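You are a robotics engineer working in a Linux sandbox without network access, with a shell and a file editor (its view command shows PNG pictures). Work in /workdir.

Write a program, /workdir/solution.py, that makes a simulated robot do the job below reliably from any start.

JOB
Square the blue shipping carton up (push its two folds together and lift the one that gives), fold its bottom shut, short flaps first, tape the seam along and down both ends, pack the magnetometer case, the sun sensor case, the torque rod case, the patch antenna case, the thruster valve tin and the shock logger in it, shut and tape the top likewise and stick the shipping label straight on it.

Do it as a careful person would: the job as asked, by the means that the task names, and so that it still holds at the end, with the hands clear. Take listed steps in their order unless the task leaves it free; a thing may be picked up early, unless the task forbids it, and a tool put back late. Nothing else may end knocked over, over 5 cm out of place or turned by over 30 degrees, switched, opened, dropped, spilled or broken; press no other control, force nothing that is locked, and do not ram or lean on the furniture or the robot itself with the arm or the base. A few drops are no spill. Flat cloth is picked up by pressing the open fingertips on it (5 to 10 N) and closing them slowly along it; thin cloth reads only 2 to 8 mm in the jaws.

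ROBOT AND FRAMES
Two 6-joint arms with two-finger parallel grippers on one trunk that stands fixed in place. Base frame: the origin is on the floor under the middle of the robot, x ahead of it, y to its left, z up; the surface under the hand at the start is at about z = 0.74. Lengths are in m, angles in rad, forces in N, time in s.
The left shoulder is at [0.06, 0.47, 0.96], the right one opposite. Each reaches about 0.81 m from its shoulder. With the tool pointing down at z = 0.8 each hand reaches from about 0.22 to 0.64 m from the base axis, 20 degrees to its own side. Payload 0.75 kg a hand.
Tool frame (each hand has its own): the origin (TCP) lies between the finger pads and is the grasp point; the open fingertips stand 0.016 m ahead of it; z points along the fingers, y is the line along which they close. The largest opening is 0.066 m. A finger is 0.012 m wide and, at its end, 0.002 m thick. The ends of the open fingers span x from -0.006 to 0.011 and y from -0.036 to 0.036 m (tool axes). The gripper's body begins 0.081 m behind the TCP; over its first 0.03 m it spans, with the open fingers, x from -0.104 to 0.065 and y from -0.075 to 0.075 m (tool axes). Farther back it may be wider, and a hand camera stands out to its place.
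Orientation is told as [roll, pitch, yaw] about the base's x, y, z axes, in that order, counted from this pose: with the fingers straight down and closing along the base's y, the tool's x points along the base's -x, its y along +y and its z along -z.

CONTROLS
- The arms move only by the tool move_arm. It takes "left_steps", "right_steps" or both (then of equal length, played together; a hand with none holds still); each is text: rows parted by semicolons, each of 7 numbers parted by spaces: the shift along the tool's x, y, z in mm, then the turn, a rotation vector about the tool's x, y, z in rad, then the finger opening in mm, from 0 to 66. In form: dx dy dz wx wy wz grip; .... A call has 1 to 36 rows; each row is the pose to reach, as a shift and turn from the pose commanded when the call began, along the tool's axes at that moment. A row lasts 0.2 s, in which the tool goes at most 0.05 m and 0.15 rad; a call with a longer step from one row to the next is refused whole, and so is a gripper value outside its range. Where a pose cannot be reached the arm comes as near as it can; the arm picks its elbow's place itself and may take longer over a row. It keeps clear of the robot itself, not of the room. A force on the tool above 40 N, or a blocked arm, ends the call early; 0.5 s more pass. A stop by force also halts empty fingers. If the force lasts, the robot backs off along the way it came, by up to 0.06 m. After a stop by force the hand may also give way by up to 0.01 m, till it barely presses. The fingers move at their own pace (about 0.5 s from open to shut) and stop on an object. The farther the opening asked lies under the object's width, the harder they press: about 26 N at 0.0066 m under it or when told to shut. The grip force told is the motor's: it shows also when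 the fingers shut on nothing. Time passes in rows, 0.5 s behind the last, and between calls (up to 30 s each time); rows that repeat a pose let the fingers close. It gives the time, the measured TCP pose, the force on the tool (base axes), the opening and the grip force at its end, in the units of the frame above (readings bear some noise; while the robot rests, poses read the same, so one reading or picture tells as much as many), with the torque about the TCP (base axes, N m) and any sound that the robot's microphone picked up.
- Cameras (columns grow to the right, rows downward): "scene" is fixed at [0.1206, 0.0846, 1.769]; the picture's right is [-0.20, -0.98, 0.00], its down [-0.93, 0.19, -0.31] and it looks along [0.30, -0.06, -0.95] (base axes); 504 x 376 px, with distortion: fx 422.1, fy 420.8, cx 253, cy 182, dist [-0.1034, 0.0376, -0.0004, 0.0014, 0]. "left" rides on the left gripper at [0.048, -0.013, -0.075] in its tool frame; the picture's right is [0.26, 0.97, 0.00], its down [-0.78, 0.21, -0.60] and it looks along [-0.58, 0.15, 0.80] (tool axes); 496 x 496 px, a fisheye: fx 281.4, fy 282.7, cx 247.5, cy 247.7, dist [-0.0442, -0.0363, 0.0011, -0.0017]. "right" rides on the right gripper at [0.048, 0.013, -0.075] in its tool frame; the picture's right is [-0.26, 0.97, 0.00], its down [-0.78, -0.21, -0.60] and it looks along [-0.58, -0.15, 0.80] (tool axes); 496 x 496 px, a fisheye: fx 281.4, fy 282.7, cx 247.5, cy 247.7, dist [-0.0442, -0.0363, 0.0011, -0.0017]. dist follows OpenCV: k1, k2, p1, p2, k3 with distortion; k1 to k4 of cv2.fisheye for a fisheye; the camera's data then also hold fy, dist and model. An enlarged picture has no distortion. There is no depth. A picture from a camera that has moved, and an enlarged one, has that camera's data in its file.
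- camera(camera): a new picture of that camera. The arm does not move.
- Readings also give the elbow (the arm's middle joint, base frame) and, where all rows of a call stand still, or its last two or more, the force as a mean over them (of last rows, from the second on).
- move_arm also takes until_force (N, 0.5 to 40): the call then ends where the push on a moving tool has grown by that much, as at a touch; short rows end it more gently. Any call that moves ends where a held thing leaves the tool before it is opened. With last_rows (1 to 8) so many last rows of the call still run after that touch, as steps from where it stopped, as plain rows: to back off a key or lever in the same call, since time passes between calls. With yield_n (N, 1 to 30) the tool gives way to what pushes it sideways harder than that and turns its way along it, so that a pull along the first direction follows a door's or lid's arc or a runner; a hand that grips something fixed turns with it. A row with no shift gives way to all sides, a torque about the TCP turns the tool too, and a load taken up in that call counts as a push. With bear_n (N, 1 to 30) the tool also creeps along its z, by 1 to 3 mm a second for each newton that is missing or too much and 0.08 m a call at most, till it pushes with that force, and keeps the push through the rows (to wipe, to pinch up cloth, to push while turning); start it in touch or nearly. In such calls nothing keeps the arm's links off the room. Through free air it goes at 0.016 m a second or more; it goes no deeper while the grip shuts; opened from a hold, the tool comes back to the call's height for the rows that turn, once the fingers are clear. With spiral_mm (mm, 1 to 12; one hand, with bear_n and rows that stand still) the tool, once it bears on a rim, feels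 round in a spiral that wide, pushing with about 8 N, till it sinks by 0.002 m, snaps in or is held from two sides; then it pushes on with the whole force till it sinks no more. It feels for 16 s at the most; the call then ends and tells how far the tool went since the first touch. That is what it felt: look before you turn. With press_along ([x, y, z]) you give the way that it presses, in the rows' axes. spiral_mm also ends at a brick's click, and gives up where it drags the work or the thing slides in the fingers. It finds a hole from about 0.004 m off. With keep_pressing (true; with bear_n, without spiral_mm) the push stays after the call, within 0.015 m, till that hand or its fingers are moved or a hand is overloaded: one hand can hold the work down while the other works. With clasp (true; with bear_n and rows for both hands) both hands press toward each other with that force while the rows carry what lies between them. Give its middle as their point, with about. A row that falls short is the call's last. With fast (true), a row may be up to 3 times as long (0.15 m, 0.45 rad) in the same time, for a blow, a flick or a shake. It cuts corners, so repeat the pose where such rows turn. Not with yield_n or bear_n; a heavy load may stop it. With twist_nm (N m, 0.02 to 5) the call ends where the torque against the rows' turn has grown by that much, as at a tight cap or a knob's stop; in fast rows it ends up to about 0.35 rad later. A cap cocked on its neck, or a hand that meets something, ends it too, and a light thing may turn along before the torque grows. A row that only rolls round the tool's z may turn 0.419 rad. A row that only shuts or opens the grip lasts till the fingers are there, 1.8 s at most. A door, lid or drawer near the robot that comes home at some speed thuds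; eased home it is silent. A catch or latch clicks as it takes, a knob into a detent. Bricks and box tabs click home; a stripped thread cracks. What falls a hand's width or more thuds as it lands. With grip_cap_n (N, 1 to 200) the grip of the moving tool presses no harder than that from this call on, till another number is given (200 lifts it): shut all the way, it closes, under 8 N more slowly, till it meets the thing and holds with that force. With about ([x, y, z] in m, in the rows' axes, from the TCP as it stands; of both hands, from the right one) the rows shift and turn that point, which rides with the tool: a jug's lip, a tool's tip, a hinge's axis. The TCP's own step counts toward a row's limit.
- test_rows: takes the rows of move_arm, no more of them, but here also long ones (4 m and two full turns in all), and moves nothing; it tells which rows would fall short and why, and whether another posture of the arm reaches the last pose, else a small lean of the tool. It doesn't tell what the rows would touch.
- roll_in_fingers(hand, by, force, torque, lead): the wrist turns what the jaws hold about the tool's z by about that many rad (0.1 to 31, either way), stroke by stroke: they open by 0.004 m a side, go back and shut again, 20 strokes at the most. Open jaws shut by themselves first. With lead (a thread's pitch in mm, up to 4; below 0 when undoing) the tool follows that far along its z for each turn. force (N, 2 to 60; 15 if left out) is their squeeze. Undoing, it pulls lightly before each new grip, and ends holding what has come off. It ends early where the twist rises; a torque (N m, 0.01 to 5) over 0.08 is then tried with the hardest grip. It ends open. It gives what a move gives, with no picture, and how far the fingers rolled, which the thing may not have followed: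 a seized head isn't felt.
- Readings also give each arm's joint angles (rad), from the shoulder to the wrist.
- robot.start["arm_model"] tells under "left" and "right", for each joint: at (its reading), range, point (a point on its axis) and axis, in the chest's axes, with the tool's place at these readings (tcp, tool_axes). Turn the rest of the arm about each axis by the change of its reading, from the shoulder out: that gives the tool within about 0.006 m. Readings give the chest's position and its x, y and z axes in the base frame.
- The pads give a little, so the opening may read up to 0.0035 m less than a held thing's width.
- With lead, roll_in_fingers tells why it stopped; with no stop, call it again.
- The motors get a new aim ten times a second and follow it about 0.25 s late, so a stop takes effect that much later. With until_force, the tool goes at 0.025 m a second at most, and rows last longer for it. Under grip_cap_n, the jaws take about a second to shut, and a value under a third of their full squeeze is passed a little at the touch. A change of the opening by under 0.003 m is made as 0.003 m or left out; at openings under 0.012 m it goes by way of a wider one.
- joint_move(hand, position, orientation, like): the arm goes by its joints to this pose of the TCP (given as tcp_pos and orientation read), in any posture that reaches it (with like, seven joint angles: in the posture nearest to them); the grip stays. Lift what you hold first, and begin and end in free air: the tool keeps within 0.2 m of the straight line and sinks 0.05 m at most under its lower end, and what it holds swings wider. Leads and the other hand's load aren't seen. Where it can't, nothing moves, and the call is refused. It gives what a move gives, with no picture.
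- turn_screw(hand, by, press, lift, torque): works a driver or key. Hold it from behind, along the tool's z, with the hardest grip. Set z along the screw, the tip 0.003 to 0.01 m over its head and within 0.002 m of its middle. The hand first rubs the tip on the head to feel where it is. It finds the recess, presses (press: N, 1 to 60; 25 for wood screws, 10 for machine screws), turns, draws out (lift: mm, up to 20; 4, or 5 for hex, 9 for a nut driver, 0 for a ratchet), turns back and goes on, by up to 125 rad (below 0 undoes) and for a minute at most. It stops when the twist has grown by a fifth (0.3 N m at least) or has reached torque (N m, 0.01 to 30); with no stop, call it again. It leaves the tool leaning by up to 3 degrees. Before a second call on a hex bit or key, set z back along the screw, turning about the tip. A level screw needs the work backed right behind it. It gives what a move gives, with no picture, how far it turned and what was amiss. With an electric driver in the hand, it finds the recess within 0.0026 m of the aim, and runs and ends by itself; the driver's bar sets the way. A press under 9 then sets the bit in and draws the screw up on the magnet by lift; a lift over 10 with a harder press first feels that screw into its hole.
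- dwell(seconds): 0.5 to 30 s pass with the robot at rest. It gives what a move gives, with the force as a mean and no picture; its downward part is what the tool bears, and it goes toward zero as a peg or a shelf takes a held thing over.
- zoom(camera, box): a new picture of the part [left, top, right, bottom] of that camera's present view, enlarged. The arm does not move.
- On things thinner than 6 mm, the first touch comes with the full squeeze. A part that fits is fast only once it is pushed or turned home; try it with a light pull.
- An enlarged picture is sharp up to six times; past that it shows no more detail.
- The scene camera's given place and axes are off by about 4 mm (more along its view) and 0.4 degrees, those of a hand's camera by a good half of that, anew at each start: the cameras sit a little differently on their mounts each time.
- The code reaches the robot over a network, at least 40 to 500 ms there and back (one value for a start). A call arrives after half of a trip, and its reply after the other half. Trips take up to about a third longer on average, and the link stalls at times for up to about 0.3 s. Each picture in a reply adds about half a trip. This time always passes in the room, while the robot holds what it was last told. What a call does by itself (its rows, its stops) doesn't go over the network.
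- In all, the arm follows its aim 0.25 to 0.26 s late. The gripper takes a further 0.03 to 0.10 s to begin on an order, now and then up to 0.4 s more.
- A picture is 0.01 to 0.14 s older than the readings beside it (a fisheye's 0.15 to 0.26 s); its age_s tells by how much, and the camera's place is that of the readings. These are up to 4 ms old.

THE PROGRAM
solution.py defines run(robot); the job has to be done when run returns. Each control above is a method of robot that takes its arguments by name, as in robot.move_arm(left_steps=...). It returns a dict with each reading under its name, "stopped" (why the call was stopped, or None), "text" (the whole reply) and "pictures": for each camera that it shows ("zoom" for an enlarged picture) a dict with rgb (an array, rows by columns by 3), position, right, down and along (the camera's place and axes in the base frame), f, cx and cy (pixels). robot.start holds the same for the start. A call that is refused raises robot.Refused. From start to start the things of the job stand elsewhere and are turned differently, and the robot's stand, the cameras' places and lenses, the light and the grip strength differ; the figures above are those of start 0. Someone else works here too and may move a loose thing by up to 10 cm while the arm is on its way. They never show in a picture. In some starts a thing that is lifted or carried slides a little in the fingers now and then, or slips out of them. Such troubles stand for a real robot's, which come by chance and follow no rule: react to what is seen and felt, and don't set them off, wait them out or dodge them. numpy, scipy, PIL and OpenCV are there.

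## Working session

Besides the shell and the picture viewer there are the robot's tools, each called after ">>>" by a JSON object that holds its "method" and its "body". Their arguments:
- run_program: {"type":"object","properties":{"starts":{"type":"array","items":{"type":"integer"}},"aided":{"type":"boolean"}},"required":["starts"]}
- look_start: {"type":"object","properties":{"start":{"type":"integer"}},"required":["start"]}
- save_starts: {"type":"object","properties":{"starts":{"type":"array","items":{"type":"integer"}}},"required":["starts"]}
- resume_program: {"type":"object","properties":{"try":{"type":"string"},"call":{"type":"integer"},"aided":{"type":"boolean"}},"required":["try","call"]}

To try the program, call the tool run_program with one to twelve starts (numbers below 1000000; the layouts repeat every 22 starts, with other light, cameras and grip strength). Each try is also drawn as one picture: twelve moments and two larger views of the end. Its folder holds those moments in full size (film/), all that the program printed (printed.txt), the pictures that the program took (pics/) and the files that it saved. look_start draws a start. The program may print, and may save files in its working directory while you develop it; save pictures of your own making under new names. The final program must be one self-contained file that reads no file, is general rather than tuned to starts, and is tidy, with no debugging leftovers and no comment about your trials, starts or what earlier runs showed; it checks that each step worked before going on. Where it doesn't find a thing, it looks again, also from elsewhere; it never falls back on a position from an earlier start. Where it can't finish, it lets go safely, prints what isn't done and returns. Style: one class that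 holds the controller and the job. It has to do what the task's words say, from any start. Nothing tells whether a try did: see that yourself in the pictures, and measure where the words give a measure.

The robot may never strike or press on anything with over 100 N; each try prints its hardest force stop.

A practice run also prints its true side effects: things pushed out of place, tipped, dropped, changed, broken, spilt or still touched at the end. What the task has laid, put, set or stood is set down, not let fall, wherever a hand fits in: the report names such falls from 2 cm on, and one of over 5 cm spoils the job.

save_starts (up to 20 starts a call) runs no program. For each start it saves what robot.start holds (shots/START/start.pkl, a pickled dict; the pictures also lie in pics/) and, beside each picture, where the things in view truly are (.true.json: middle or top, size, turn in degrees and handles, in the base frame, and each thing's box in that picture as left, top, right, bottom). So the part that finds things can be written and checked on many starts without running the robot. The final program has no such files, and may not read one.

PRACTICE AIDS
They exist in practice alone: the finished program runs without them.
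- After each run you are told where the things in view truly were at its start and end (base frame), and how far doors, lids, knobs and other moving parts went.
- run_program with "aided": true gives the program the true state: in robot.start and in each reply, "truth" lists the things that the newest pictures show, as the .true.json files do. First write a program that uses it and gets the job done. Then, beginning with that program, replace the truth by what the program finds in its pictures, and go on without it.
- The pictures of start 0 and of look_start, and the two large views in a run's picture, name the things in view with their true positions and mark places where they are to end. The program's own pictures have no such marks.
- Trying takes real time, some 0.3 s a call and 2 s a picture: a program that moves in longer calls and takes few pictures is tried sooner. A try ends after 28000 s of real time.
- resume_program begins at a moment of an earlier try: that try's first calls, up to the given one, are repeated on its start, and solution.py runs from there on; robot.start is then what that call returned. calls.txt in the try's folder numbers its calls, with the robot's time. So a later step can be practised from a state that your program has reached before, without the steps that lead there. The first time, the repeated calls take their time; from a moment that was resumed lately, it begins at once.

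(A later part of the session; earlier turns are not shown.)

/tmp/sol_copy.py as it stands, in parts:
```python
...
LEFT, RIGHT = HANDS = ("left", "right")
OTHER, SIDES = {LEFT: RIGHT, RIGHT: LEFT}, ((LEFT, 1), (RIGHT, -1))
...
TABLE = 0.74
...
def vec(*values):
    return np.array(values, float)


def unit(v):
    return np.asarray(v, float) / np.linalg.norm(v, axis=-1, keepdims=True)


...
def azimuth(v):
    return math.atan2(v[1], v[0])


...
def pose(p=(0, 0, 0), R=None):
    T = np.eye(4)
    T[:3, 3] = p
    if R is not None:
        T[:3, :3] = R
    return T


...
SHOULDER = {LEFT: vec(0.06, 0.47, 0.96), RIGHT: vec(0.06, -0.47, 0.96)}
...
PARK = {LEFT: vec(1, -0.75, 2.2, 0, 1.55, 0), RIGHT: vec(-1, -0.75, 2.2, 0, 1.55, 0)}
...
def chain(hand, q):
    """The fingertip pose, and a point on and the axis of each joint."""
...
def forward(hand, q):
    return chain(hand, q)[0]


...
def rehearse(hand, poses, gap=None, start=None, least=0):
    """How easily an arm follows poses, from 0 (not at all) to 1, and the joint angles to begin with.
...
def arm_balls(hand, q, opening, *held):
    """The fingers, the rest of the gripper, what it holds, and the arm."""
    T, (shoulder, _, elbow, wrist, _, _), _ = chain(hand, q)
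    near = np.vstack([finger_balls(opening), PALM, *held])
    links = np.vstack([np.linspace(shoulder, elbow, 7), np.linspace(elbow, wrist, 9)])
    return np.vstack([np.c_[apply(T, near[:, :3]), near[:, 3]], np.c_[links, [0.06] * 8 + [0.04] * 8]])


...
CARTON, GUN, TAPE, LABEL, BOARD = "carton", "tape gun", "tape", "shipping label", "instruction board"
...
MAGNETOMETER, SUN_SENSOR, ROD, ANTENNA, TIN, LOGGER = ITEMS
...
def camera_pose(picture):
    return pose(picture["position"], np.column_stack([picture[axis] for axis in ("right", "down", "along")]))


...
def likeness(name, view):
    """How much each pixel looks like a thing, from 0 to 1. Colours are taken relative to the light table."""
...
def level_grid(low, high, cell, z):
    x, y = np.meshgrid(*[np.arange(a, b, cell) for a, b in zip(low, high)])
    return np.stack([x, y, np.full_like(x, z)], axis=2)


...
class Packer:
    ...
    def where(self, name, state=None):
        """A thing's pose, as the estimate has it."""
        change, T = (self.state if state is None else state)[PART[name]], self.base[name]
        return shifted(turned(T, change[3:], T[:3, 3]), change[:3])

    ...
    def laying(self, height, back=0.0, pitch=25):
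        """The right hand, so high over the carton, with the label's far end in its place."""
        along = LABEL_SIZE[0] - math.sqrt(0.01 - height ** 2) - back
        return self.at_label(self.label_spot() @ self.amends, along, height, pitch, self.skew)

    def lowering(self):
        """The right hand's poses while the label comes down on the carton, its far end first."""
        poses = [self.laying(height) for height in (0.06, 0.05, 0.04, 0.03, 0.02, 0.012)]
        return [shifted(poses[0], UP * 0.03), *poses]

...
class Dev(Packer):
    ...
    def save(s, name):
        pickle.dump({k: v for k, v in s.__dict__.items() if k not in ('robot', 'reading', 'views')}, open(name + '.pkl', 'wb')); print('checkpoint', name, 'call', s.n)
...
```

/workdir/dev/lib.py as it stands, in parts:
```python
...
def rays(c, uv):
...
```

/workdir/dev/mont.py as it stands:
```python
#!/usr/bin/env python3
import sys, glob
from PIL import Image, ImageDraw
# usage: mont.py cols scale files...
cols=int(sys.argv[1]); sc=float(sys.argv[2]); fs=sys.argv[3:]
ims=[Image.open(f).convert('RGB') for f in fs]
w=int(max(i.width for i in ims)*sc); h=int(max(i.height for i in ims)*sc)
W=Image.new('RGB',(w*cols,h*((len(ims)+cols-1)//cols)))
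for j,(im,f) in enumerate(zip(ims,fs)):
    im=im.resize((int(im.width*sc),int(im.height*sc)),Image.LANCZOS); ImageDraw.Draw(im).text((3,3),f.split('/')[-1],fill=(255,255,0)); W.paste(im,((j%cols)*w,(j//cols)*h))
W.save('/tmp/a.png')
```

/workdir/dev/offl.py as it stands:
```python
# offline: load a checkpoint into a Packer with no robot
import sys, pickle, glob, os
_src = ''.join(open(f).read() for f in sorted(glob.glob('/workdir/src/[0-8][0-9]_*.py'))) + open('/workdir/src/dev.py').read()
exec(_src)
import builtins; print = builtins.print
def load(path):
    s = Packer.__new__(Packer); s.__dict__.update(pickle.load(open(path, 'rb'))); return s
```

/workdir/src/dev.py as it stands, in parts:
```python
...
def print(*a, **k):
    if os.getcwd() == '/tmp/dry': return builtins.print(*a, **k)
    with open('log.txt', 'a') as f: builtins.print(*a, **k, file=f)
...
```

```bash
cd /workdir; cat > /tmp/cams.py <<'EOF'
import json,glob,re
import numpy as np
seen={}
for f in glob.glob('/workdir/runs/*/pics/000_scene.json')+glob.glob('/workdir/shots/*/pics/000_scene.json'):
    m=re.search(r'start(\d+)|shots/(\d+)',f); k=int(m.group(1) or m.group(2))
    d=json.load(open(f)); seen[k]=d
if __name__=='__main__':
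  print(len(seen))
  for k,d in sorted(seen.items(), key=lambda kv:-kv[1]['position'][1]):
    if abs(d['position'][1])>0.42 or d['position'][0]<-0.1 or d['position'][0]>0.35: print(k, k%22, np.round(d['position'],2), np.round(d['along'],2), d['f'])
EOF
python3 /tmp/cams.py; cat src/dev.py | head -120
```

```text
208
1084 6 [-0.04  1.34  1.89] [ 0.29 -0.72 -0.63] 468.1
138 6 [-0.37  1.15  1.88] [ 0.49 -0.61 -0.62] 468.1
1061 5 [0.07 1.05 1.7 ] [ 0.22 -0.71 -0.67] 468.1
1096 18 [-0.2   0.89  2.2 ] [ 0.37 -0.49 -0.79] 468.1
1038 4 [0.13 0.79 1.47] [ 0.3  -0.65 -0.7 ] 414.2
143 11 [0.25 0.75 1.43] [ 0.17 -0.7  -0.69] 420.3
21 21 [0.24 0.72 1.44] [ 0.21 -0.72 -0.66] 423.5
17 17 [0.25 0.71 1.48] [ 0.19 -0.66 -0.72] 372.6
1099 21 [0.08 0.65 1.95] [ 0.28 -0.49 -0.83] 468.1
1026 14 [-0.11  0.64  1.88] [ 0.43 -0.45 -0.78] 468.1
1013 1 [-0.01  0.64  1.91] [ 0.3  -0.49 -0.82] 468.1
82 16 [ 0.31 -0.46  1.78] [ 0.15  0.38 -0.91] 328.2
106 18 [ 0.32 -0.59  1.67] [ 0.16  0.54 -0.83] 396.8
39 17 [ 0.07 -0.62  1.54] [ 0.4   0.55 -0.73] 399.8
135 3 [ 0.1  -0.67  1.94] [ 0.32  0.47 -0.82] 468.1
1053 19 [ 0.18 -0.68  1.46] [ 0.39  0.67 -0.63] 399.0
1034 0 [ 0.26 -0.68  1.5 ] [ 0.28  0.65 -0.71] 372.4
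92 4 [ 0.18 -0.71  1.48] [ 0.26  0.68 -0.68] 380.3
105 17 [ 0.06 -0.71  1.94] [ 0.31  0.51 -0.8 ] 468.1
1047 13 [ 0.29 -0.72  1.65] [ 0.21  0.54 -0.82] 400.8
1029 17 [ 0.19 -0.73  1.49] [ 0.31  0.66 -0.68] 410.5
1077 21 [ 0.15 -0.77  1.45] [ 0.35  0.67 -0.65] 389.6
4 4 [ 0.29 -0.8   1.38] [ 0.27  0.77 -0.57] 394.5
1064 8 [ 0.03 -1.07  1.58] [ 0.33  0.76 -0.56] 468.1


import pickle, time
from PIL import Image
np.set_printoptions(precision=3, suppress=True, linewidth=200)
import builtins, os
def print(*a, **k):
    if os.getcwd() == '/tmp/dry': return builtins.print(*a, **k)
    with open('log.txt', 'a') as f: builtins.print(*a, **k, file=f)
NAMES = {'blue shipping carton': CARTON, 'red tape gun': GUN}
class Dev(Packer):
    def __init__(s, robot, resumed=False):
        s.n = 0; s.truth = {}; s.views = []; s.note(robot.start)
        if resumed: s.robot = robot; s.reading = robot.start
        else: super().__init__(robot)
    def note(s, r):
        for t in r.get('truth', []) or []: s.truth[NAMES.get(t['name'], t['name'].replace('blue shipping carton ', ''))] = t
    def call(s, control, **k):
        s.n += 1; r = super().call(control, **k); s.note(r)
        if 'heard' in r.get('text', ''): print('      <%d %s>' % (s.n, r.get('heard')))
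        if 'out of reach' in r.get('text', ''): print('SHORT', s.n, [l for l in r['text'].split('\n') if 'out of reach' in l])
        if r.get('stopped'): s.show('STOP ' + str(r['stopped'])[:100])
        return r
    def show(s, tag=''):
        o = f"[{s.n}] t={s.reading['time']:.0f} {tag}"
        for h in HANDS:
            o += f" | {h[0]} {s.at(h)[:3,3]} e{np.round(s.lag(h)*1000).astype(int)} F{np.round(s.reading[h+'_force']).astype(int)} g{s.gap(h)*1000:.1f}" + (f"/{s.reading[h+'_grip_force']:.0f}" if s.reading[h+'_grip_force'] > 2 else '')
        print(o)
    def save(s, name):
        pickle.dump({k: v for k, v in s.__dict__.items() if k not in ('robot', 'reading', 'views')}, open(name + '.pkl', 'wb')); print('checkpoint', name, 'call', s.n)
    def checkpoint(s, name): s.last = np.r_[s.reading['time'], s.reading['left_tcp_pos'], s.reading['right_tcp_pos']]; s.save(name)
    def restore(s, path):
        f = Packer.__new__(Packer); f.hold_still = lambda h: None
        try: Packer.__init__(f, s.robot)
        except Exception: pass
        del f.hold_still; s.__dict__.update(f.__dict__); s.__dict__.update(pickle.load(open(path, "rb")))
    def view(s, camera, points=None, margin=0.03):
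        v = super().view(camera, points, margin); v['n'] = s.n; s.views.append(v); return v
    def drawn(s, name, view, state):
        v = dict(view, pose=s.true_camera(view, state)[0]); im = v['rgb'].copy(); im[v['hidden'] > 0] += np.uint8([25, 0, 0]) * (im[v['hidden'] > 0] < 200)
        b = s.boxes(name, state, True); e, sh, _ = rim(v, b)
        for u in project(v, rim_points(b, e, sh)): cv2.circle(im, tuple(np.round(u * 8).astype(int).tolist()), 8, (0, 255, 0), -1, shift=3)
        return im
    def fit(s, name, view, reach, *a):
        r = super().fit(name, view, reach, *a); T = s.where(name, r[1])
        if getattr(s, 'quiet', 0): return r
        Image.fromarray(s.drawn(name, view, r[1])).save(f"f{view['n']:04d}_{name.split()[0]}.png")
        print(f"  [{view['n']}] fit {name.split()[0]} {view['camera']} {r[0]:.2f} {T[:3,3]} {math.degrees(azimuth(T[:3,0])):.1f}", np.round(np.degrees(r[1][PART[FOLDS]])) if name == CARTON else '', np.round(np.degrees(r[1][PART['zero', view['camera']]] + r[1][PART['play', view['camera']]]), 1) if view['camera'] in HANDS else '')
        return r
    def shot(s, name, cam=SCENE, p=None, r=0.22):
        v = s.view(cam, p, r)
        if name: Image.fromarray(v['rgb']).save(name + '.png')
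        return v
    def told(s, tag=''):
        c = s.truth.get(CARTON); g = s.truth.get(GUN)
        print(tag, 'truth', c and (c['centre'], c['yaw'], c['tilt']), ' '.join(''.join(w[0] for w in k.split()) + f"={v['now']:.0f}" for k, v in s.truth.items() if 'now' in v), *(('gun', g['centre'], g['yaw'], g['tilt']) if g and getattr(s, 'gunlog', 0) else ()))
    def rep(s, name=None, p=(0.38, -0.02, 0.9), r=0.22): s.show(); s.shot(name, SCENE, p, r); s.told(name or '')
    def move(s, paths, speed=0.15, rest=0, **o):
        r = super().move(paths, speed, rest, **o); s.show('mv'); return r
    def easiest(s, what, *a, **k):
        r = super().easiest(what, *a, **k); print('  easiest', what, r[0], {h: np.round(q, 1) for h, q in r[1].items()}); return r
import traceback, re, glob, json
def stages(robot, *steps, load=None):
    s = Dev(robot, bool(load))
    if load:
        st = re.search(r'start(\d+)', os.environ.get('DRY', '') or os.getcwd()); st = st and st.group(1)
        for f in sorted(glob.glob(f'/workdir/runs/*/{load}.pkl'))[::-1]:
            d = pickle.load(open(f, 'rb'))
            if os.environ.get('DRY') and f'start{st}/' in f or not os.environ.get('DRY') and np.allclose(d['last'][1:], np.r_[robot.start['left_tcp_pos'], robot.start['right_tcp_pos']], atol=0.002) and abs(d['last'][0] - robot.start['time']) < 31: s.restore(f); print('from', f); break
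        else: raise SystemExit('no checkpoint')
        if os.environ.get('DRY'): s.call('dwell', seconds=0.5)
    try:
        for i, step in enumerate(steps):
            print('==', getattr(step, '__name__', step)); s.whys = 0 if i == len(steps) - 1 - int(os.environ.get('BACK', 0)) or not os.environ.get('DRY') else 99
            if isinstance(step, str) and step[0] == '>': s.last = np.r_[s.reading['time'], s.reading['left_tcp_pos'], s.reading['right_tcp_pos']]; s.save(step[1:])
            elif isinstance(step, str): getattr(s, step)(); s.told()
            else: step(s); s.told()
    except Exception: print(traceback.format_exc()[-900:])
    s.show('end'); return s
def why(s, hand, poses, *but, opening=None):
    o = []
    for q in postures(hand, poses[0]):
        w = dict(room=9, reach=9, bend=9, gap=(9, ''))
        for i, T in enumerate(poses):
            q = solve(hand, T, q)
            if q is None: w['lost'] = i; break
            b = arm_balls(hand, q, s.grip[hand] if opening is None else opening, *s.held[hand])
            g = min([(round(clearance(b, x), 3), n[:6], i) for n, x in {**s.fixtures, **{n: s.boxes(n) for n in s.base}}.items() if n not in but])
            w.update(room=round(min(w['room'], joint_room(q)), 2), reach=round(min(w['reach'], spare_reach(hand, T)), 3), bend=round(min(w['bend'], abs(q[4])), 2), gap=min(w['gap'], g))
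        o.append(str(w).replace('np.float64', ''))
    return ' || '.join(o)
def brief(c): return [brief(v) for v in c] if isinstance(c, tuple) else c if isinstance(c, str) else 'T' if np.ndim(c) > 1 else np.round(c, 3).tolist()
def easiest_dev(s, what, choices, paths, *but, **k):
    choices = list(choices)
    try: r = Packer.easiest(s, what, choices, paths, *but, **k)
    except Failed:
        if k.get('least') or not what and not os.environ.get('THEN') or os.environ.get('WHAT', '') not in what: raise
        s.whys = getattr(s, 'whys', 0) + 1
        for c in choices[::1 + len(choices) // int(os.environ.get('WHY', 4))] * (s.whys <= int(os.environ.get('WHYS', 0 if os.environ.get('DRY') else 2))):
            for h, p in paths(c).items(): print('   why', brief(c), h, why(s, h, p, *but, opening=k.get('opening')))
        raise
    if not what: return r
    e = {h: round(rehearse(h, p, s.room(h, *HANDS, *but, opening=k.get('opening'), laden=k.get('laden', True)), r[1][h])[0], 2) for h, p in paths(r[0]).items()}
    s.lines = getattr(s, 'lines', {}); s.lines[what, tuple(r[1])] = ('  easiest', what, brief(r[0]), {h[0]: (float(e[h]), np.round(q, 1).tolist()) for h, q in r[1].items()}); return r
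Dev.easiest = easiest_dev

def travel_dev(s, *a, **k):
    for l in getattr(s, 'lines', {}).values(): print(*l)
    s.lines = {}; return Packer.travel(s, *a, **k)
Dev.travel = travel_dev

def upper_side_dev(s, T):
    r = Packer.upper_side(s, T); view = s.views[-1]
    middle = upright((*placed(T, s.hull())[0, 0, :2], TABLE + 0.18), azimuth(T[:3, 0]))
    top = apply(middle, level_grid((-0.09, -0.066), (0.09, 0.066), 0.003, 0))
    print('  UPPER', r, 'expected', round(T[2, 2]), [round(float(sample(likeness(name, view), project(view, top)).mean()), 3) for name in (TAPE, LABEL)])
    return r
Dev.upper_side = upper_side_dev

def looks_like_dev(s, name, points, camera=SCENE, margin=0.03):
```

```bash
cat > /tmp/t2.py <<'EOF'
exec(open('/workdir/dev/offl.py').read())
exec(open('/tmp/cams.py').read().split("if __name__")[0])
pts = np.vstack([level_grid((0.27,-0.15),(0.69,0.53),0.03,TABLE+0.02).reshape(-1,3), level_grid((0.3,-0.62),(0.8,-0.15),0.03,TABLE+0.03).reshape(-1,3)])
def hidden(eye, hand, q):
    b = arm_balls(hand, q, 0.04); rays = unit(pts - eye)
    d = np.linalg.norm(np.cross(rays[:, None], b[:, :3] - eye), axis=2) - b[:, 3]
    return (d.min(1) < 0).mean()
shapes = {'fold': (-0.75, 2.2, 0, 1.55, 0), 'up': (-0.2, 2.0, 0, 1.1, 0), 'out': (0.2, 2.1, 0, 0.35, 0)}
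for n,sh in shapes.items(): print(n, forward(LEFT, vec(0,*sh))[:3,3]-SHOULDER[LEFT]*(1,1,0), chain(LEFT, vec(0,*sh))[1][2:4]-SHOULDER[LEFT]*(1,1,0))
az = (0.6, 1, 1.5, 2, 2.5)
for k,d in sorted(seen.items(), key=lambda kv:-kv[1]['position'][1]):
    eye = vec(*d['position'])
    for hand, side in SIDES:
        h0 = hidden(eye, hand, PARK[hand])
        if h0 > 0.015:
            print(k, np.round(eye,2), hand[0], ' | '.join(n + ' ' + ' '.join('%2d' % round(100*hidden(eye, hand, vec(a*side,*sh))) for a in az) for n, sh in shapes.items()))
EOF
python3 /tmp/t2.py
```

```text
fold [0.168 0.    1.043] [[-0.161  0.     1.22 ]
 [ 0.137  0.     1.257]]
up [0.343 0.    0.988] [[-0.001  0.     1.266]
 [ 0.291  0.     1.198]]
out [0.444 0.    0.852] [[0.118 0.    1.242]
 [0.342 0.    1.042]]
1084 [-0.04  1.34  1.89] l fold 14  7  0  3 12 | up 22 16  0  0  0 | out 21 13  0  0  0
138 [-0.37  1.15  1.88] l fold 26 27 31 22 25 | up 32 35 29 18 17 | out 27 23 17  8  4
1061 [0.07 1.05 1.7 ] l fold 11  3  0  0 10 | up 23 10  0  0  0 | out 18  6  0  0  0
1096 [-0.2   0.89  2.2 ] l fold  8  5  1  5  8 | up  9  5  1  1  1 | out  8  5  1  0  0
1038 [0.13 0.79 1.47] l fold 20  4  0  0 19 | up 32  8  0  0  0 | out 26  6  0  0  0
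1026 [-0.11  0.64  1.88] l fold  6  3  1  6 10 | up  7  4  2  2  2 | out  7  3  1  0  0
39 [ 0.07 -0.62  1.54] r fold 11  2  0  6 18 | up 15  2  0  0  0 | out 13  4  0  0  0
1064 [ 0.03 -1.07  1.58] r fold 30 16  0  4 17 | up 45 33  0  0  0 | out 45 26  1  0  0
```

```bash
cd /workdir/runs/133_start138; python3 - <<'EOF'
import json,glob
fs=sorted(glob.glob('pics/*_zoom.json'))
print(len(fs), fs[-1]); print(json.load(open(fs[30])))
zoomcalls=[int(l.split()[0]) for l in open('calls.txt') if 'zoom' in l]
print(len(zoomcalls))
m=dict(zip(zoomcalls,fs))
for c in (28,31,34,37,39,276,279,281,283,286,291,296): print(c, m.get(c))
import pickle; pickle.dump(m,open('/tmp/m138.pkl','wb'))
EOF
```

```text
261 pics/554_zoom.json
{'position': [-0.3727, 1.1532, 1.8844], 'right': [-0.7769, -0.6296, 0.0], 'down': [-0.3902, 0.4816, -0.7847], 'along': [0.4941, -0.6097, -0.6198], 'f': 3222.1, 'cx': 827.4, 'cy': -35.0, 'age_s': 0.063}
261
28 pics/033_zoom.json
31 pics/036_zoom.json
34 pics/040_zoom.json
37 pics/043_zoom.json
39 pics/046_zoom.json
276 pics/317_zoom.json
279 pics/320_zoom.json
281 pics/322_zoom.json
283 pics/324_zoom.json
286 pics/327_zoom.json
291 pics/333_zoom.json
296 pics/338_zoom.json
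```

```bash
cat > /tmp/t3.py <<'EOF'
exec(open('/workdir/dev/offl.py').read())
import json
m=pickle.load(open('/tmp/m138.pkl','rb'))
def mkview(c):
    f='/workdir/runs/133_start138/'+m[c]; d=json.load(open(f)); rgb=np.array(Image.open(f[:-4]+'png').convert('RGB'))
    return dict(rgb=rgb, pose=camera_pose(d), f=d['f'], centre=vec(d['cx'],d['cy']), hidden=np.zeros(rgb.shape[:2],np.uint8))
ims=[]
for c,name in ((276,ROD),(279,ROD),(286,ROD),(291,ROD),(117,LOGGER),(72,TIN)):
    c=min(m,key=lambda k:abs(k-c)); v=mkview(c); like=likeness(name,v)
    im=np.vstack([v['rgb'], np.repeat(np.uint8(like*255)[...,None],3,2)]); print(c, im.shape, v['f']); Image.fromarray(im).save(f'/tmp/v{len(ims)}.png'); ims.append(f'/tmp/v{len(ims)}.png')
os.system('python3 /workdir/dev/mont.py 6 0.5 '+' '.join(ims))
EOF
python3 /tmp/t3.py
```

```text
276 (992, 496, 3) 115.6
279 (992, 496, 3) 115.6
286 (992, 496, 3) 115.6
291 (992, 496, 3) 115.6
117 (992, 496, 3) 115.6
72 (992, 496, 3) 115.6
```

View /tmp/a.png

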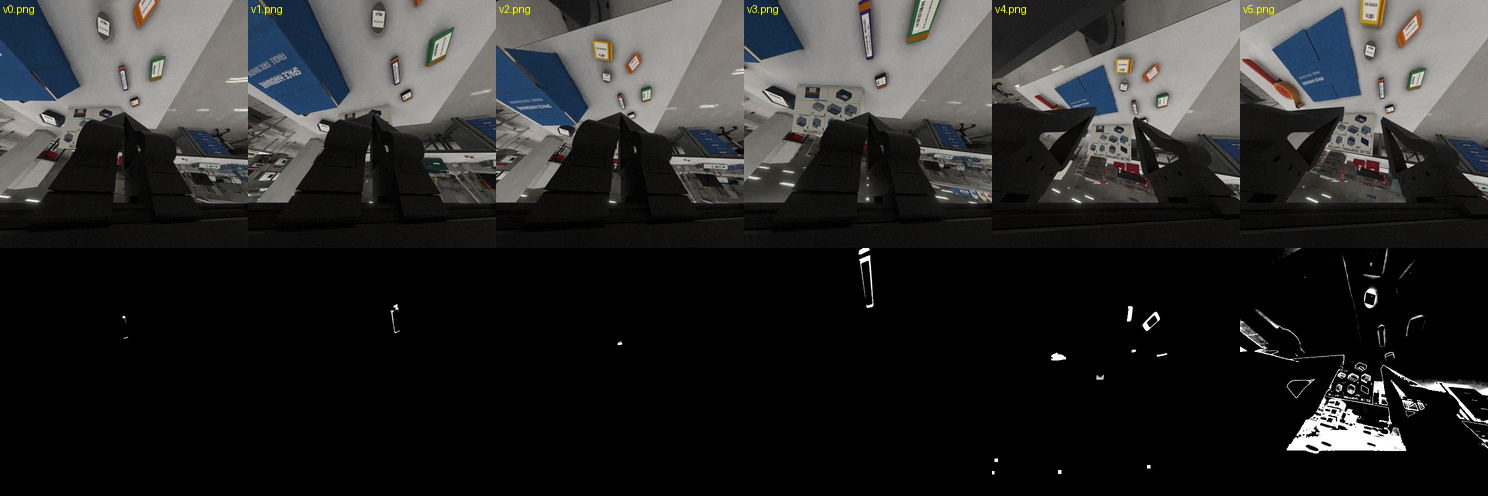

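```bash
cd /workdir; grep -n "PARK\|look_from_above" src/[0-8][0-9]_*.py src/dry*.py src/dev.py | cut -c1-140; cat src/75_label.py; sed -n '/^== 16/,$p' runs/133_start133/log.txt | cut -c1-200
```

```text
src/00_head.py:134:PARK = {LEFT: vec(1, -0.75, 2.2, 0, 1.55, 0), RIGHT: vec(-1, -0.75, 2.2, 0, 1.55, 0)}
src/30_motion.py:188:        posture = PARK[other] if other in but else self.posture(other)
src/30_motion.py:213:                q[:3] += (PARK[hand] - q)[:3] * self.random.random(3) ** 2
src/30_motion.py:263:            if np.abs(self.joints[hand] - PARK[hand]).max() > 0.2:
src/30_motion.py:264:                self.travel(hand, PARK[hand])
src/40_seeing.py:139:    def look_from_above(self, hand, point, distance, lean=(0.2, 0), roll=0.0):
src/40_seeing.py:191:                if self.look_from_above(hand, point, 0.3) and self.seek(name, self.scan(hand, around(point, 0.1))):
src/40_seeing.py:277:                if self.look_from_above(hand, point, distance, (lean[0], lean[1] * side), roll * side):
src/50_square.py:22:        if self.shear() > rad(75) and self.look_from_above(LEFT, self.where(CARTON)[:3, 3], 0.3, (0.7, -0.4)):
src/65_tape.py:291:        if len(unseen) and self.look_from_above(LEFT, unseen.mean(0), 0.16, (0.5, 0)):

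    # ------------------------------------------------------------ labelling

    def at_label(self, L, along, up, pitch, skew):
        """The right hand, with one finger over the other, at the near end of a label."""
        tip = vec(along - LABEL_SIZE[0] / 2, 0, up)
        return L @ pointing(tip, vec(1, 0, 0), 90 - pitch, x=(0, 1, 0)) @ pitched(skew)

    def peeling(self, choice):
        """The right hand's poses: three on the way to the label's end, one at it, and three on the way up."""
        return [self.at_label(self.where(LABEL), along, up, *choice) for along, up in
                ((-0.06, 0.06), (-0.035, 0.01), (-0.01, 0), (0.012, -0.003), (0, 0.02), (-0.03, 0.07), (-0.1, 0.14))]

    def label_spot(self):
        """The label's place: along the middle of the near flap."""
        return self.where(CARTON) @ pose((0, 0.04, TOP))

    def laying(self, height, back=0.0, pitch=25):
        """The right hand, so high over the carton, with the label's far end in its place."""
        along = LABEL_SIZE[0] - math.sqrt(0.01 - height ** 2) - back
        return self.at_label(self.label_spot() @ self.amends, along, height, pitch, self.skew)

    def lowering(self):
        """The right hand's poses while the label comes down on the carton, its far end first."""
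        poses = [self.laying(height) for height in (0.06, 0.05, 0.04, 0.03, 0.02, 0.012)]
        return [shifted(poses[0], UP * 0.03), *poses]

    def take_label(self):
        """Pinch the end of the label that stands out from its feeder, and peel it off."""
        chosen, self.amends = [], pose()

        def can_lay(skew):
            self.skew = skew
            return rehearse(RIGHT, self.lowering())[0] > 0.2

        def plan():
            skews = filter(can_lay, (0, 15, -15, 22, -30))
            choices = [(pitch, skew) for skew in skews for pitch in (35, 42, 28, 50, 22)]
            chosen[:] = self.easiest("take the label", choices, lambda choice: {RIGHT: self.peeling(choice)},
                                     LABEL, "feeder", opening=0.024, most=0.5)
            return {RIGHT: (chosen[1][RIGHT], OPEN)}

        self.approach(LABEL, plan)
        path = self.peeling(chosen[0])
        self.move({RIGHT: [path[1], (path[2], 0.024)]}, 0.06)
        self.move({RIGHT: path[3]}, 0.03, rest=1)
        self.set_grip({RIGHT: 0})
        self.move({RIGHT: path[4:6]}, 0.03)
        self.move({RIGHT: path[6]}, 0.05)
        self.hold(RIGHT, LABEL, inverse(self.where(LABEL)) @ path[3])
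        self.skew, self.peeled = chosen[0][1], (self.posture(RIGHT), path)

    def check_feeder(self):
        """See that the label has come off with the hand, which has to be out of the way by now."""
        L = self.taken_from[LABEL]
        if self.looks_like(LABEL, apply(L, circle(np.zeros(3), 0.025)), margin=0.15).mean() > 0.5:
            self.expect(LABEL, L, 0.005, 0.05)
            self.let_go(RIGHT, OPEN)
            raise Failed("the label is still on its feeder")

    def line_up(self):
        """Turn and shift the hand till the label, which may have slid in the fingers, is seen over its place."""
        self.holds[LABEL] = self.at_label(pose(), 0.012, 0, -DROOP, self.skew)
        for _ in range(3):
            if not self.see_held(LABEL, RIGHT, SCENE, vec(0.008, 0.002, 0.005, 0.15, 0.1, 0.02)):
                return
            L = inverse(self.label_spot()) @ self.at(RIGHT) @ inverse(self.holds[LABEL])
            turn, before = azimuth(L[:3, 1]) - SQUARE, self.amends
            print('LINE', math.degrees(turn), L[:3, 3], L[2, :3])
            if abs(turn) < rad(2) and abs(L[1, 3]) < 0.004:
                return
            self.amends = shifted(turned(before, -UP * turn, L[:3, 3]), (0, -L[1, 3], 0))
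            if not rehearse(RIGHT, self.lowering(), start=self.posture(RIGHT))[0]:
                self.amends = blend(before, self.amends, 0.3)
            self.move({RIGHT: self.lowering()[0]}, 0.03, rest=1)

    def return_label(self):
        """Lay the held label back on its feeder, the way it came."""
        q, path = self.peeled
        self.travel(RIGHT, q)
        self.move({RIGHT: path[5:2:-1]}, 0.03)
        self.let_go(RIGHT, 0.024)
        self.move({RIGHT: path[2::-1]}, 0.05)

    def stick_label(self):
        """Lay the label's far end on the near flap, press it on with the left hand, let go and press on the rest."""
        L = self.label_spot()

        def finger(along, up, turn, tilt):
            return L @ pointing(vec(along, 0, up), heading(SQUARE + rad(turn)), tilt, x=(1, 0, 0))

        def paths(choice):
            return {RIGHT: self.lowering(), LEFT: [finger(0.038, 0.06, *choice), finger(-0.038, 0, *choice)]}

        def press(*alongs):
            for along in alongs:
                over, near, on = [finger(along, up, *choice) for up in (0.025, 0.008, 0)]
                self.move({LEFT: [over, near]}, 0.06)
                self.move({LEFT: self.pressing(LEFT, on, -UP * 8)}, 0.03, rest=2)
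                self.move({LEFT: over}, 0.06)

        choices = itertools.product((30, 50, 70), (40, 50))
        choice, q = self.easiest("lay the label", choices, paths, CARTON, laden=False, most=0.5)
        self.travel(RIGHT, q[RIGHT])
        self.check_feeder()
        self.line_up()
        self.move({RIGHT: self.lowering()[1:]}, 0.03)
        self.travel(LEFT, q[LEFT], 0)
        press(0.038, 0.005)
        self.let_go(RIGHT, 0.012)
        self.move({RIGHT: [self.laying(0.012, 0.03), self.laying(0.04, 0.045, 35)]}, 0.04)
        press(-0.038)
        self.move({LEFT: finger(0, 0.08, *choice)})
        self.park(*HANDS)
        self.expect(LABEL, L, 0.01, 0.1)

    def label(self):
        self.see_carton()
        if not self.holding[RIGHT]:
            self.take_label()
        self.stick_label()

    def check_label(self):
        self.see_carton()
        if not self.see(LABEL, SCENE, 0.015):
            raise Failed("the label isn't seen on the carton")
        if apart(self.where(LABEL), self.where(CARTON))[1] > rad(8):
            raise Failed("the label is crooked")
== 16 stick the label on
  [594] fit carton scene 0.88 [ 0.349 -0.098  0.792] 151.0 [89. 90. 90. 90. 90.] 
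  easiest take the label [50, 15] {'r': (0.48, [-0.3, 0.4, 1.8, 1.0, 0.8, 0.2])}
  [597] fit shipping right 0.99 [ 0.676 -0.475  0.815] 17.5  [-0.3  0.2 -0.  -0.4  0.7 -2.1]
[598] t=1501 mv | l [0.148 0.609 1.042] e[-2 -2 -1] F[0 2 0] g40.0 | r [ 0.613 -0.495  0.815] e[1 0 0] F[-5  1  1] g24.2
[599] t=1503 mv | l [0.148 0.609 1.042] e[-2 -2 -1] F[0 2 0] g40.0 | r [ 0.634 -0.488  0.813] e[1 0 1] F[-6  2  1] g24.2
[601] t=1511 mv | l [0.148 0.609 1.042] e[-2 -2 -1] F[1 0 0] g40.0 | r [ 0.593 -0.5    0.884] e[ 0  1 -1] F[ 6 -2 -3] g0.1/26
[602] t=1516 mv | l [0.148 0.609 1.042] e[-2 -2 -1] F[0 1 0] g40.0 | r [ 0.527 -0.52   0.954] e[ 0  2 -1] F[ 4 -2 -2] g0.1/27
  easiest lay the label [30, 40] {'r': (0.22, [0.5, 0.9, 1.0, 0.8, 2.1, -0.6]), 'l': (0.87, [-1.1, 0.6, 1.3, -0.5, 0.6, -0.4])}
  LIKE 604 shipping label scene 0.00
  [605] fit shipping scene 1.00 [ 0.315 -0.124  0.909] 151.5  
LINE 0.025514458785021107 [ 0.017 -0.001  0.064] [-0.595  0.009  0.804]
[606] t=1526 mv | l [0.148 0.609 1.042] e[-2 -2 -1] F[1 0 0] g40.0 | r [ 0.367 -0.151  0.858] e[0 3 2] F[-5 -4  2] g0.1/27
[608] t=1535 mv | l [ 0.295 -0.115  0.853] e[-2  0  1] F[ 1 -1  2] g0.0/22 | r [ 0.367 -0.151  0.857] e[0 3 1] F[-6 -2  3] g0.1/27
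[609] t=1538 mv | l [ 0.294 -0.114  0.848] e[ 2 -6 25] F[-1  8 18] g0.0/22 | r [ 0.367 -0.151  0.857] e[1 3 1] F[-5 -4  5] g0.1/28
[610] t=1539 mv | l [ 0.296 -0.117  0.87 ] e[-1 -2  1] F[ 0  0 -4] g0.0/22 | r [ 0.367 -0.151  0.857] e[1 3 1] F[-4 -2  3] g0.1/27
[611] t=1541 mv | l [ 0.327 -0.13   0.854] e[2 1 2] F[ 0 -1  2] g0.0/21 | r [ 0.367 -0.151  0.857] e[1 3 1] F[-3 -1  4] g0.1/27
[612] t=1544 mv | l [ 0.327 -0.129  0.848] e[ 6 -6 27] F[ 1  3 18] g0.0/22 | r [ 0.367 -0.151  0.857] e[1 2 1] F[-4 -2  5] g0.1/27
[613] t=1546 mv | l [ 0.327 -0.13   0.87 ] e[2 1 1] F[ 0  0 -4] g0.0/22 | r [ 0.367 -0.151  0.857] e[1 3 1] F[-3 -2  4] g0.1/27
Mishap: the right hand can't reach [ 0.39 -0.17  0.86].
[616] t=1551 mv | l [ 0.328 -0.122  0.94 ] e[ 0  1 -1] F[ 0  0 -4] g15.0 | r [ 0.367 -0.151  0.857] e[0 3 1] F[0 0 0] g12.0
  [619] fit carton scene 0.88 [ 0.35  -0.1    0.792] 150.8 [89. 90. 90. 90. 90.] 
Mishap: 'shipping label'.
  [620] fit carton scene 0.88 [ 0.35  -0.1    0.792] 150.9 [89. 90. 90. 90. 90.] 
Mishap: 'shipping label'.
  [621] fit carton scene 0.87 [ 0.35  -0.1    0.792] 150.8 [89. 90. 90. 90. 90.] 
Mishap: 'shipping label'.
 truth None 
checkpoint s16 call 621
NOT DONE stick the label on
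 truth None 
[621] t=1564 end | l [0.148 0.61  1.043] e[-2 -1  0] F[1 2 0] g15.0 | r [ 0.152 -0.61   1.041] e[ 1  1 -2] F[ 1 -2  4] g12.0
```

```bash
cat > /tmp/t4.py <<'EOF'
exec(open('/workdir/dev/offl.py').read())
rows=[]
for f in sorted(glob.glob('/workdir/runs/1[1-3]*/s16.pkl')):
    s=load(f)
    if LABEL not in s.base and 'start133' not in f: continue
    s.amends=getattr(s,'amends',pose())
    low=s.lowering(); e=[rehearse(RIGHT, low)[0]]
    for a,b in ((25,35),(32,42),(38,48)):
        e.append(rehearse(RIGHT, low+[s.laying(0.012,0.03,a), s.laying(0.04,0.045,b)])[0])
    T=s.where(CARTON); rows.append((e[0], f.split('/')[3], s.skew, np.round(e,2), np.round(T[:2,3],2), round(math.degrees(azimuth(T[:3,0])))))
for r in sorted(rows, key=lambda r:r[0])[:14]: print(*r[1:])
print(len(rows))
EOF
python3 /tmp/t4.py
```

```text
111_start72 15 [0.32 0.24 0.32 0.32] [ 0.35 -0.11] 150
111_start71 0 [0.52 0.28 0.52 0.52] [ 0.36 -0.1 ] 159
133_start135 0 [0.72 0.42 0.7  0.72] [ 0.38 -0.1 ] 152
125_start130 0 [0.73 0.54 0.73 0.73] [ 0.36 -0.1 ] 156
133_start139 0 [0.74 0.56 0.74 0.74] [ 0.36 -0.1 ] 156
133_start132 0 [0.77 0.59 0.77 0.77] [ 0.36 -0.11] 155
111_start69 0 [0.8  0.52 0.78 0.8 ] [ 0.39 -0.11] 150
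133_start140 0 [0.8  0.61 0.8  0.8 ] [ 0.36 -0.1 ] 155
111_start70 0 [0.91 0.74 0.91 0.91] [ 0.35 -0.1 ] 153
133_start134 0 [0.93 0.74 0.93 0.93] [ 0.36 -0.1 ] 153
133_start133 -30 [0.98 0.98 0.98 0.98] [ 0.35 -0.1 ] 151
133_start137 0 [0.98 0.98 0.98 0.98] [ 0.34 -0.1 ] 147
124_start110 0 [0.98 0.98 0.98 0.98] [ 0.34 -0.1 ] 148
125_start127 0 [0.98 0.98 0.98 0.98] [ 0.35 -0.1 ] 146
53
```

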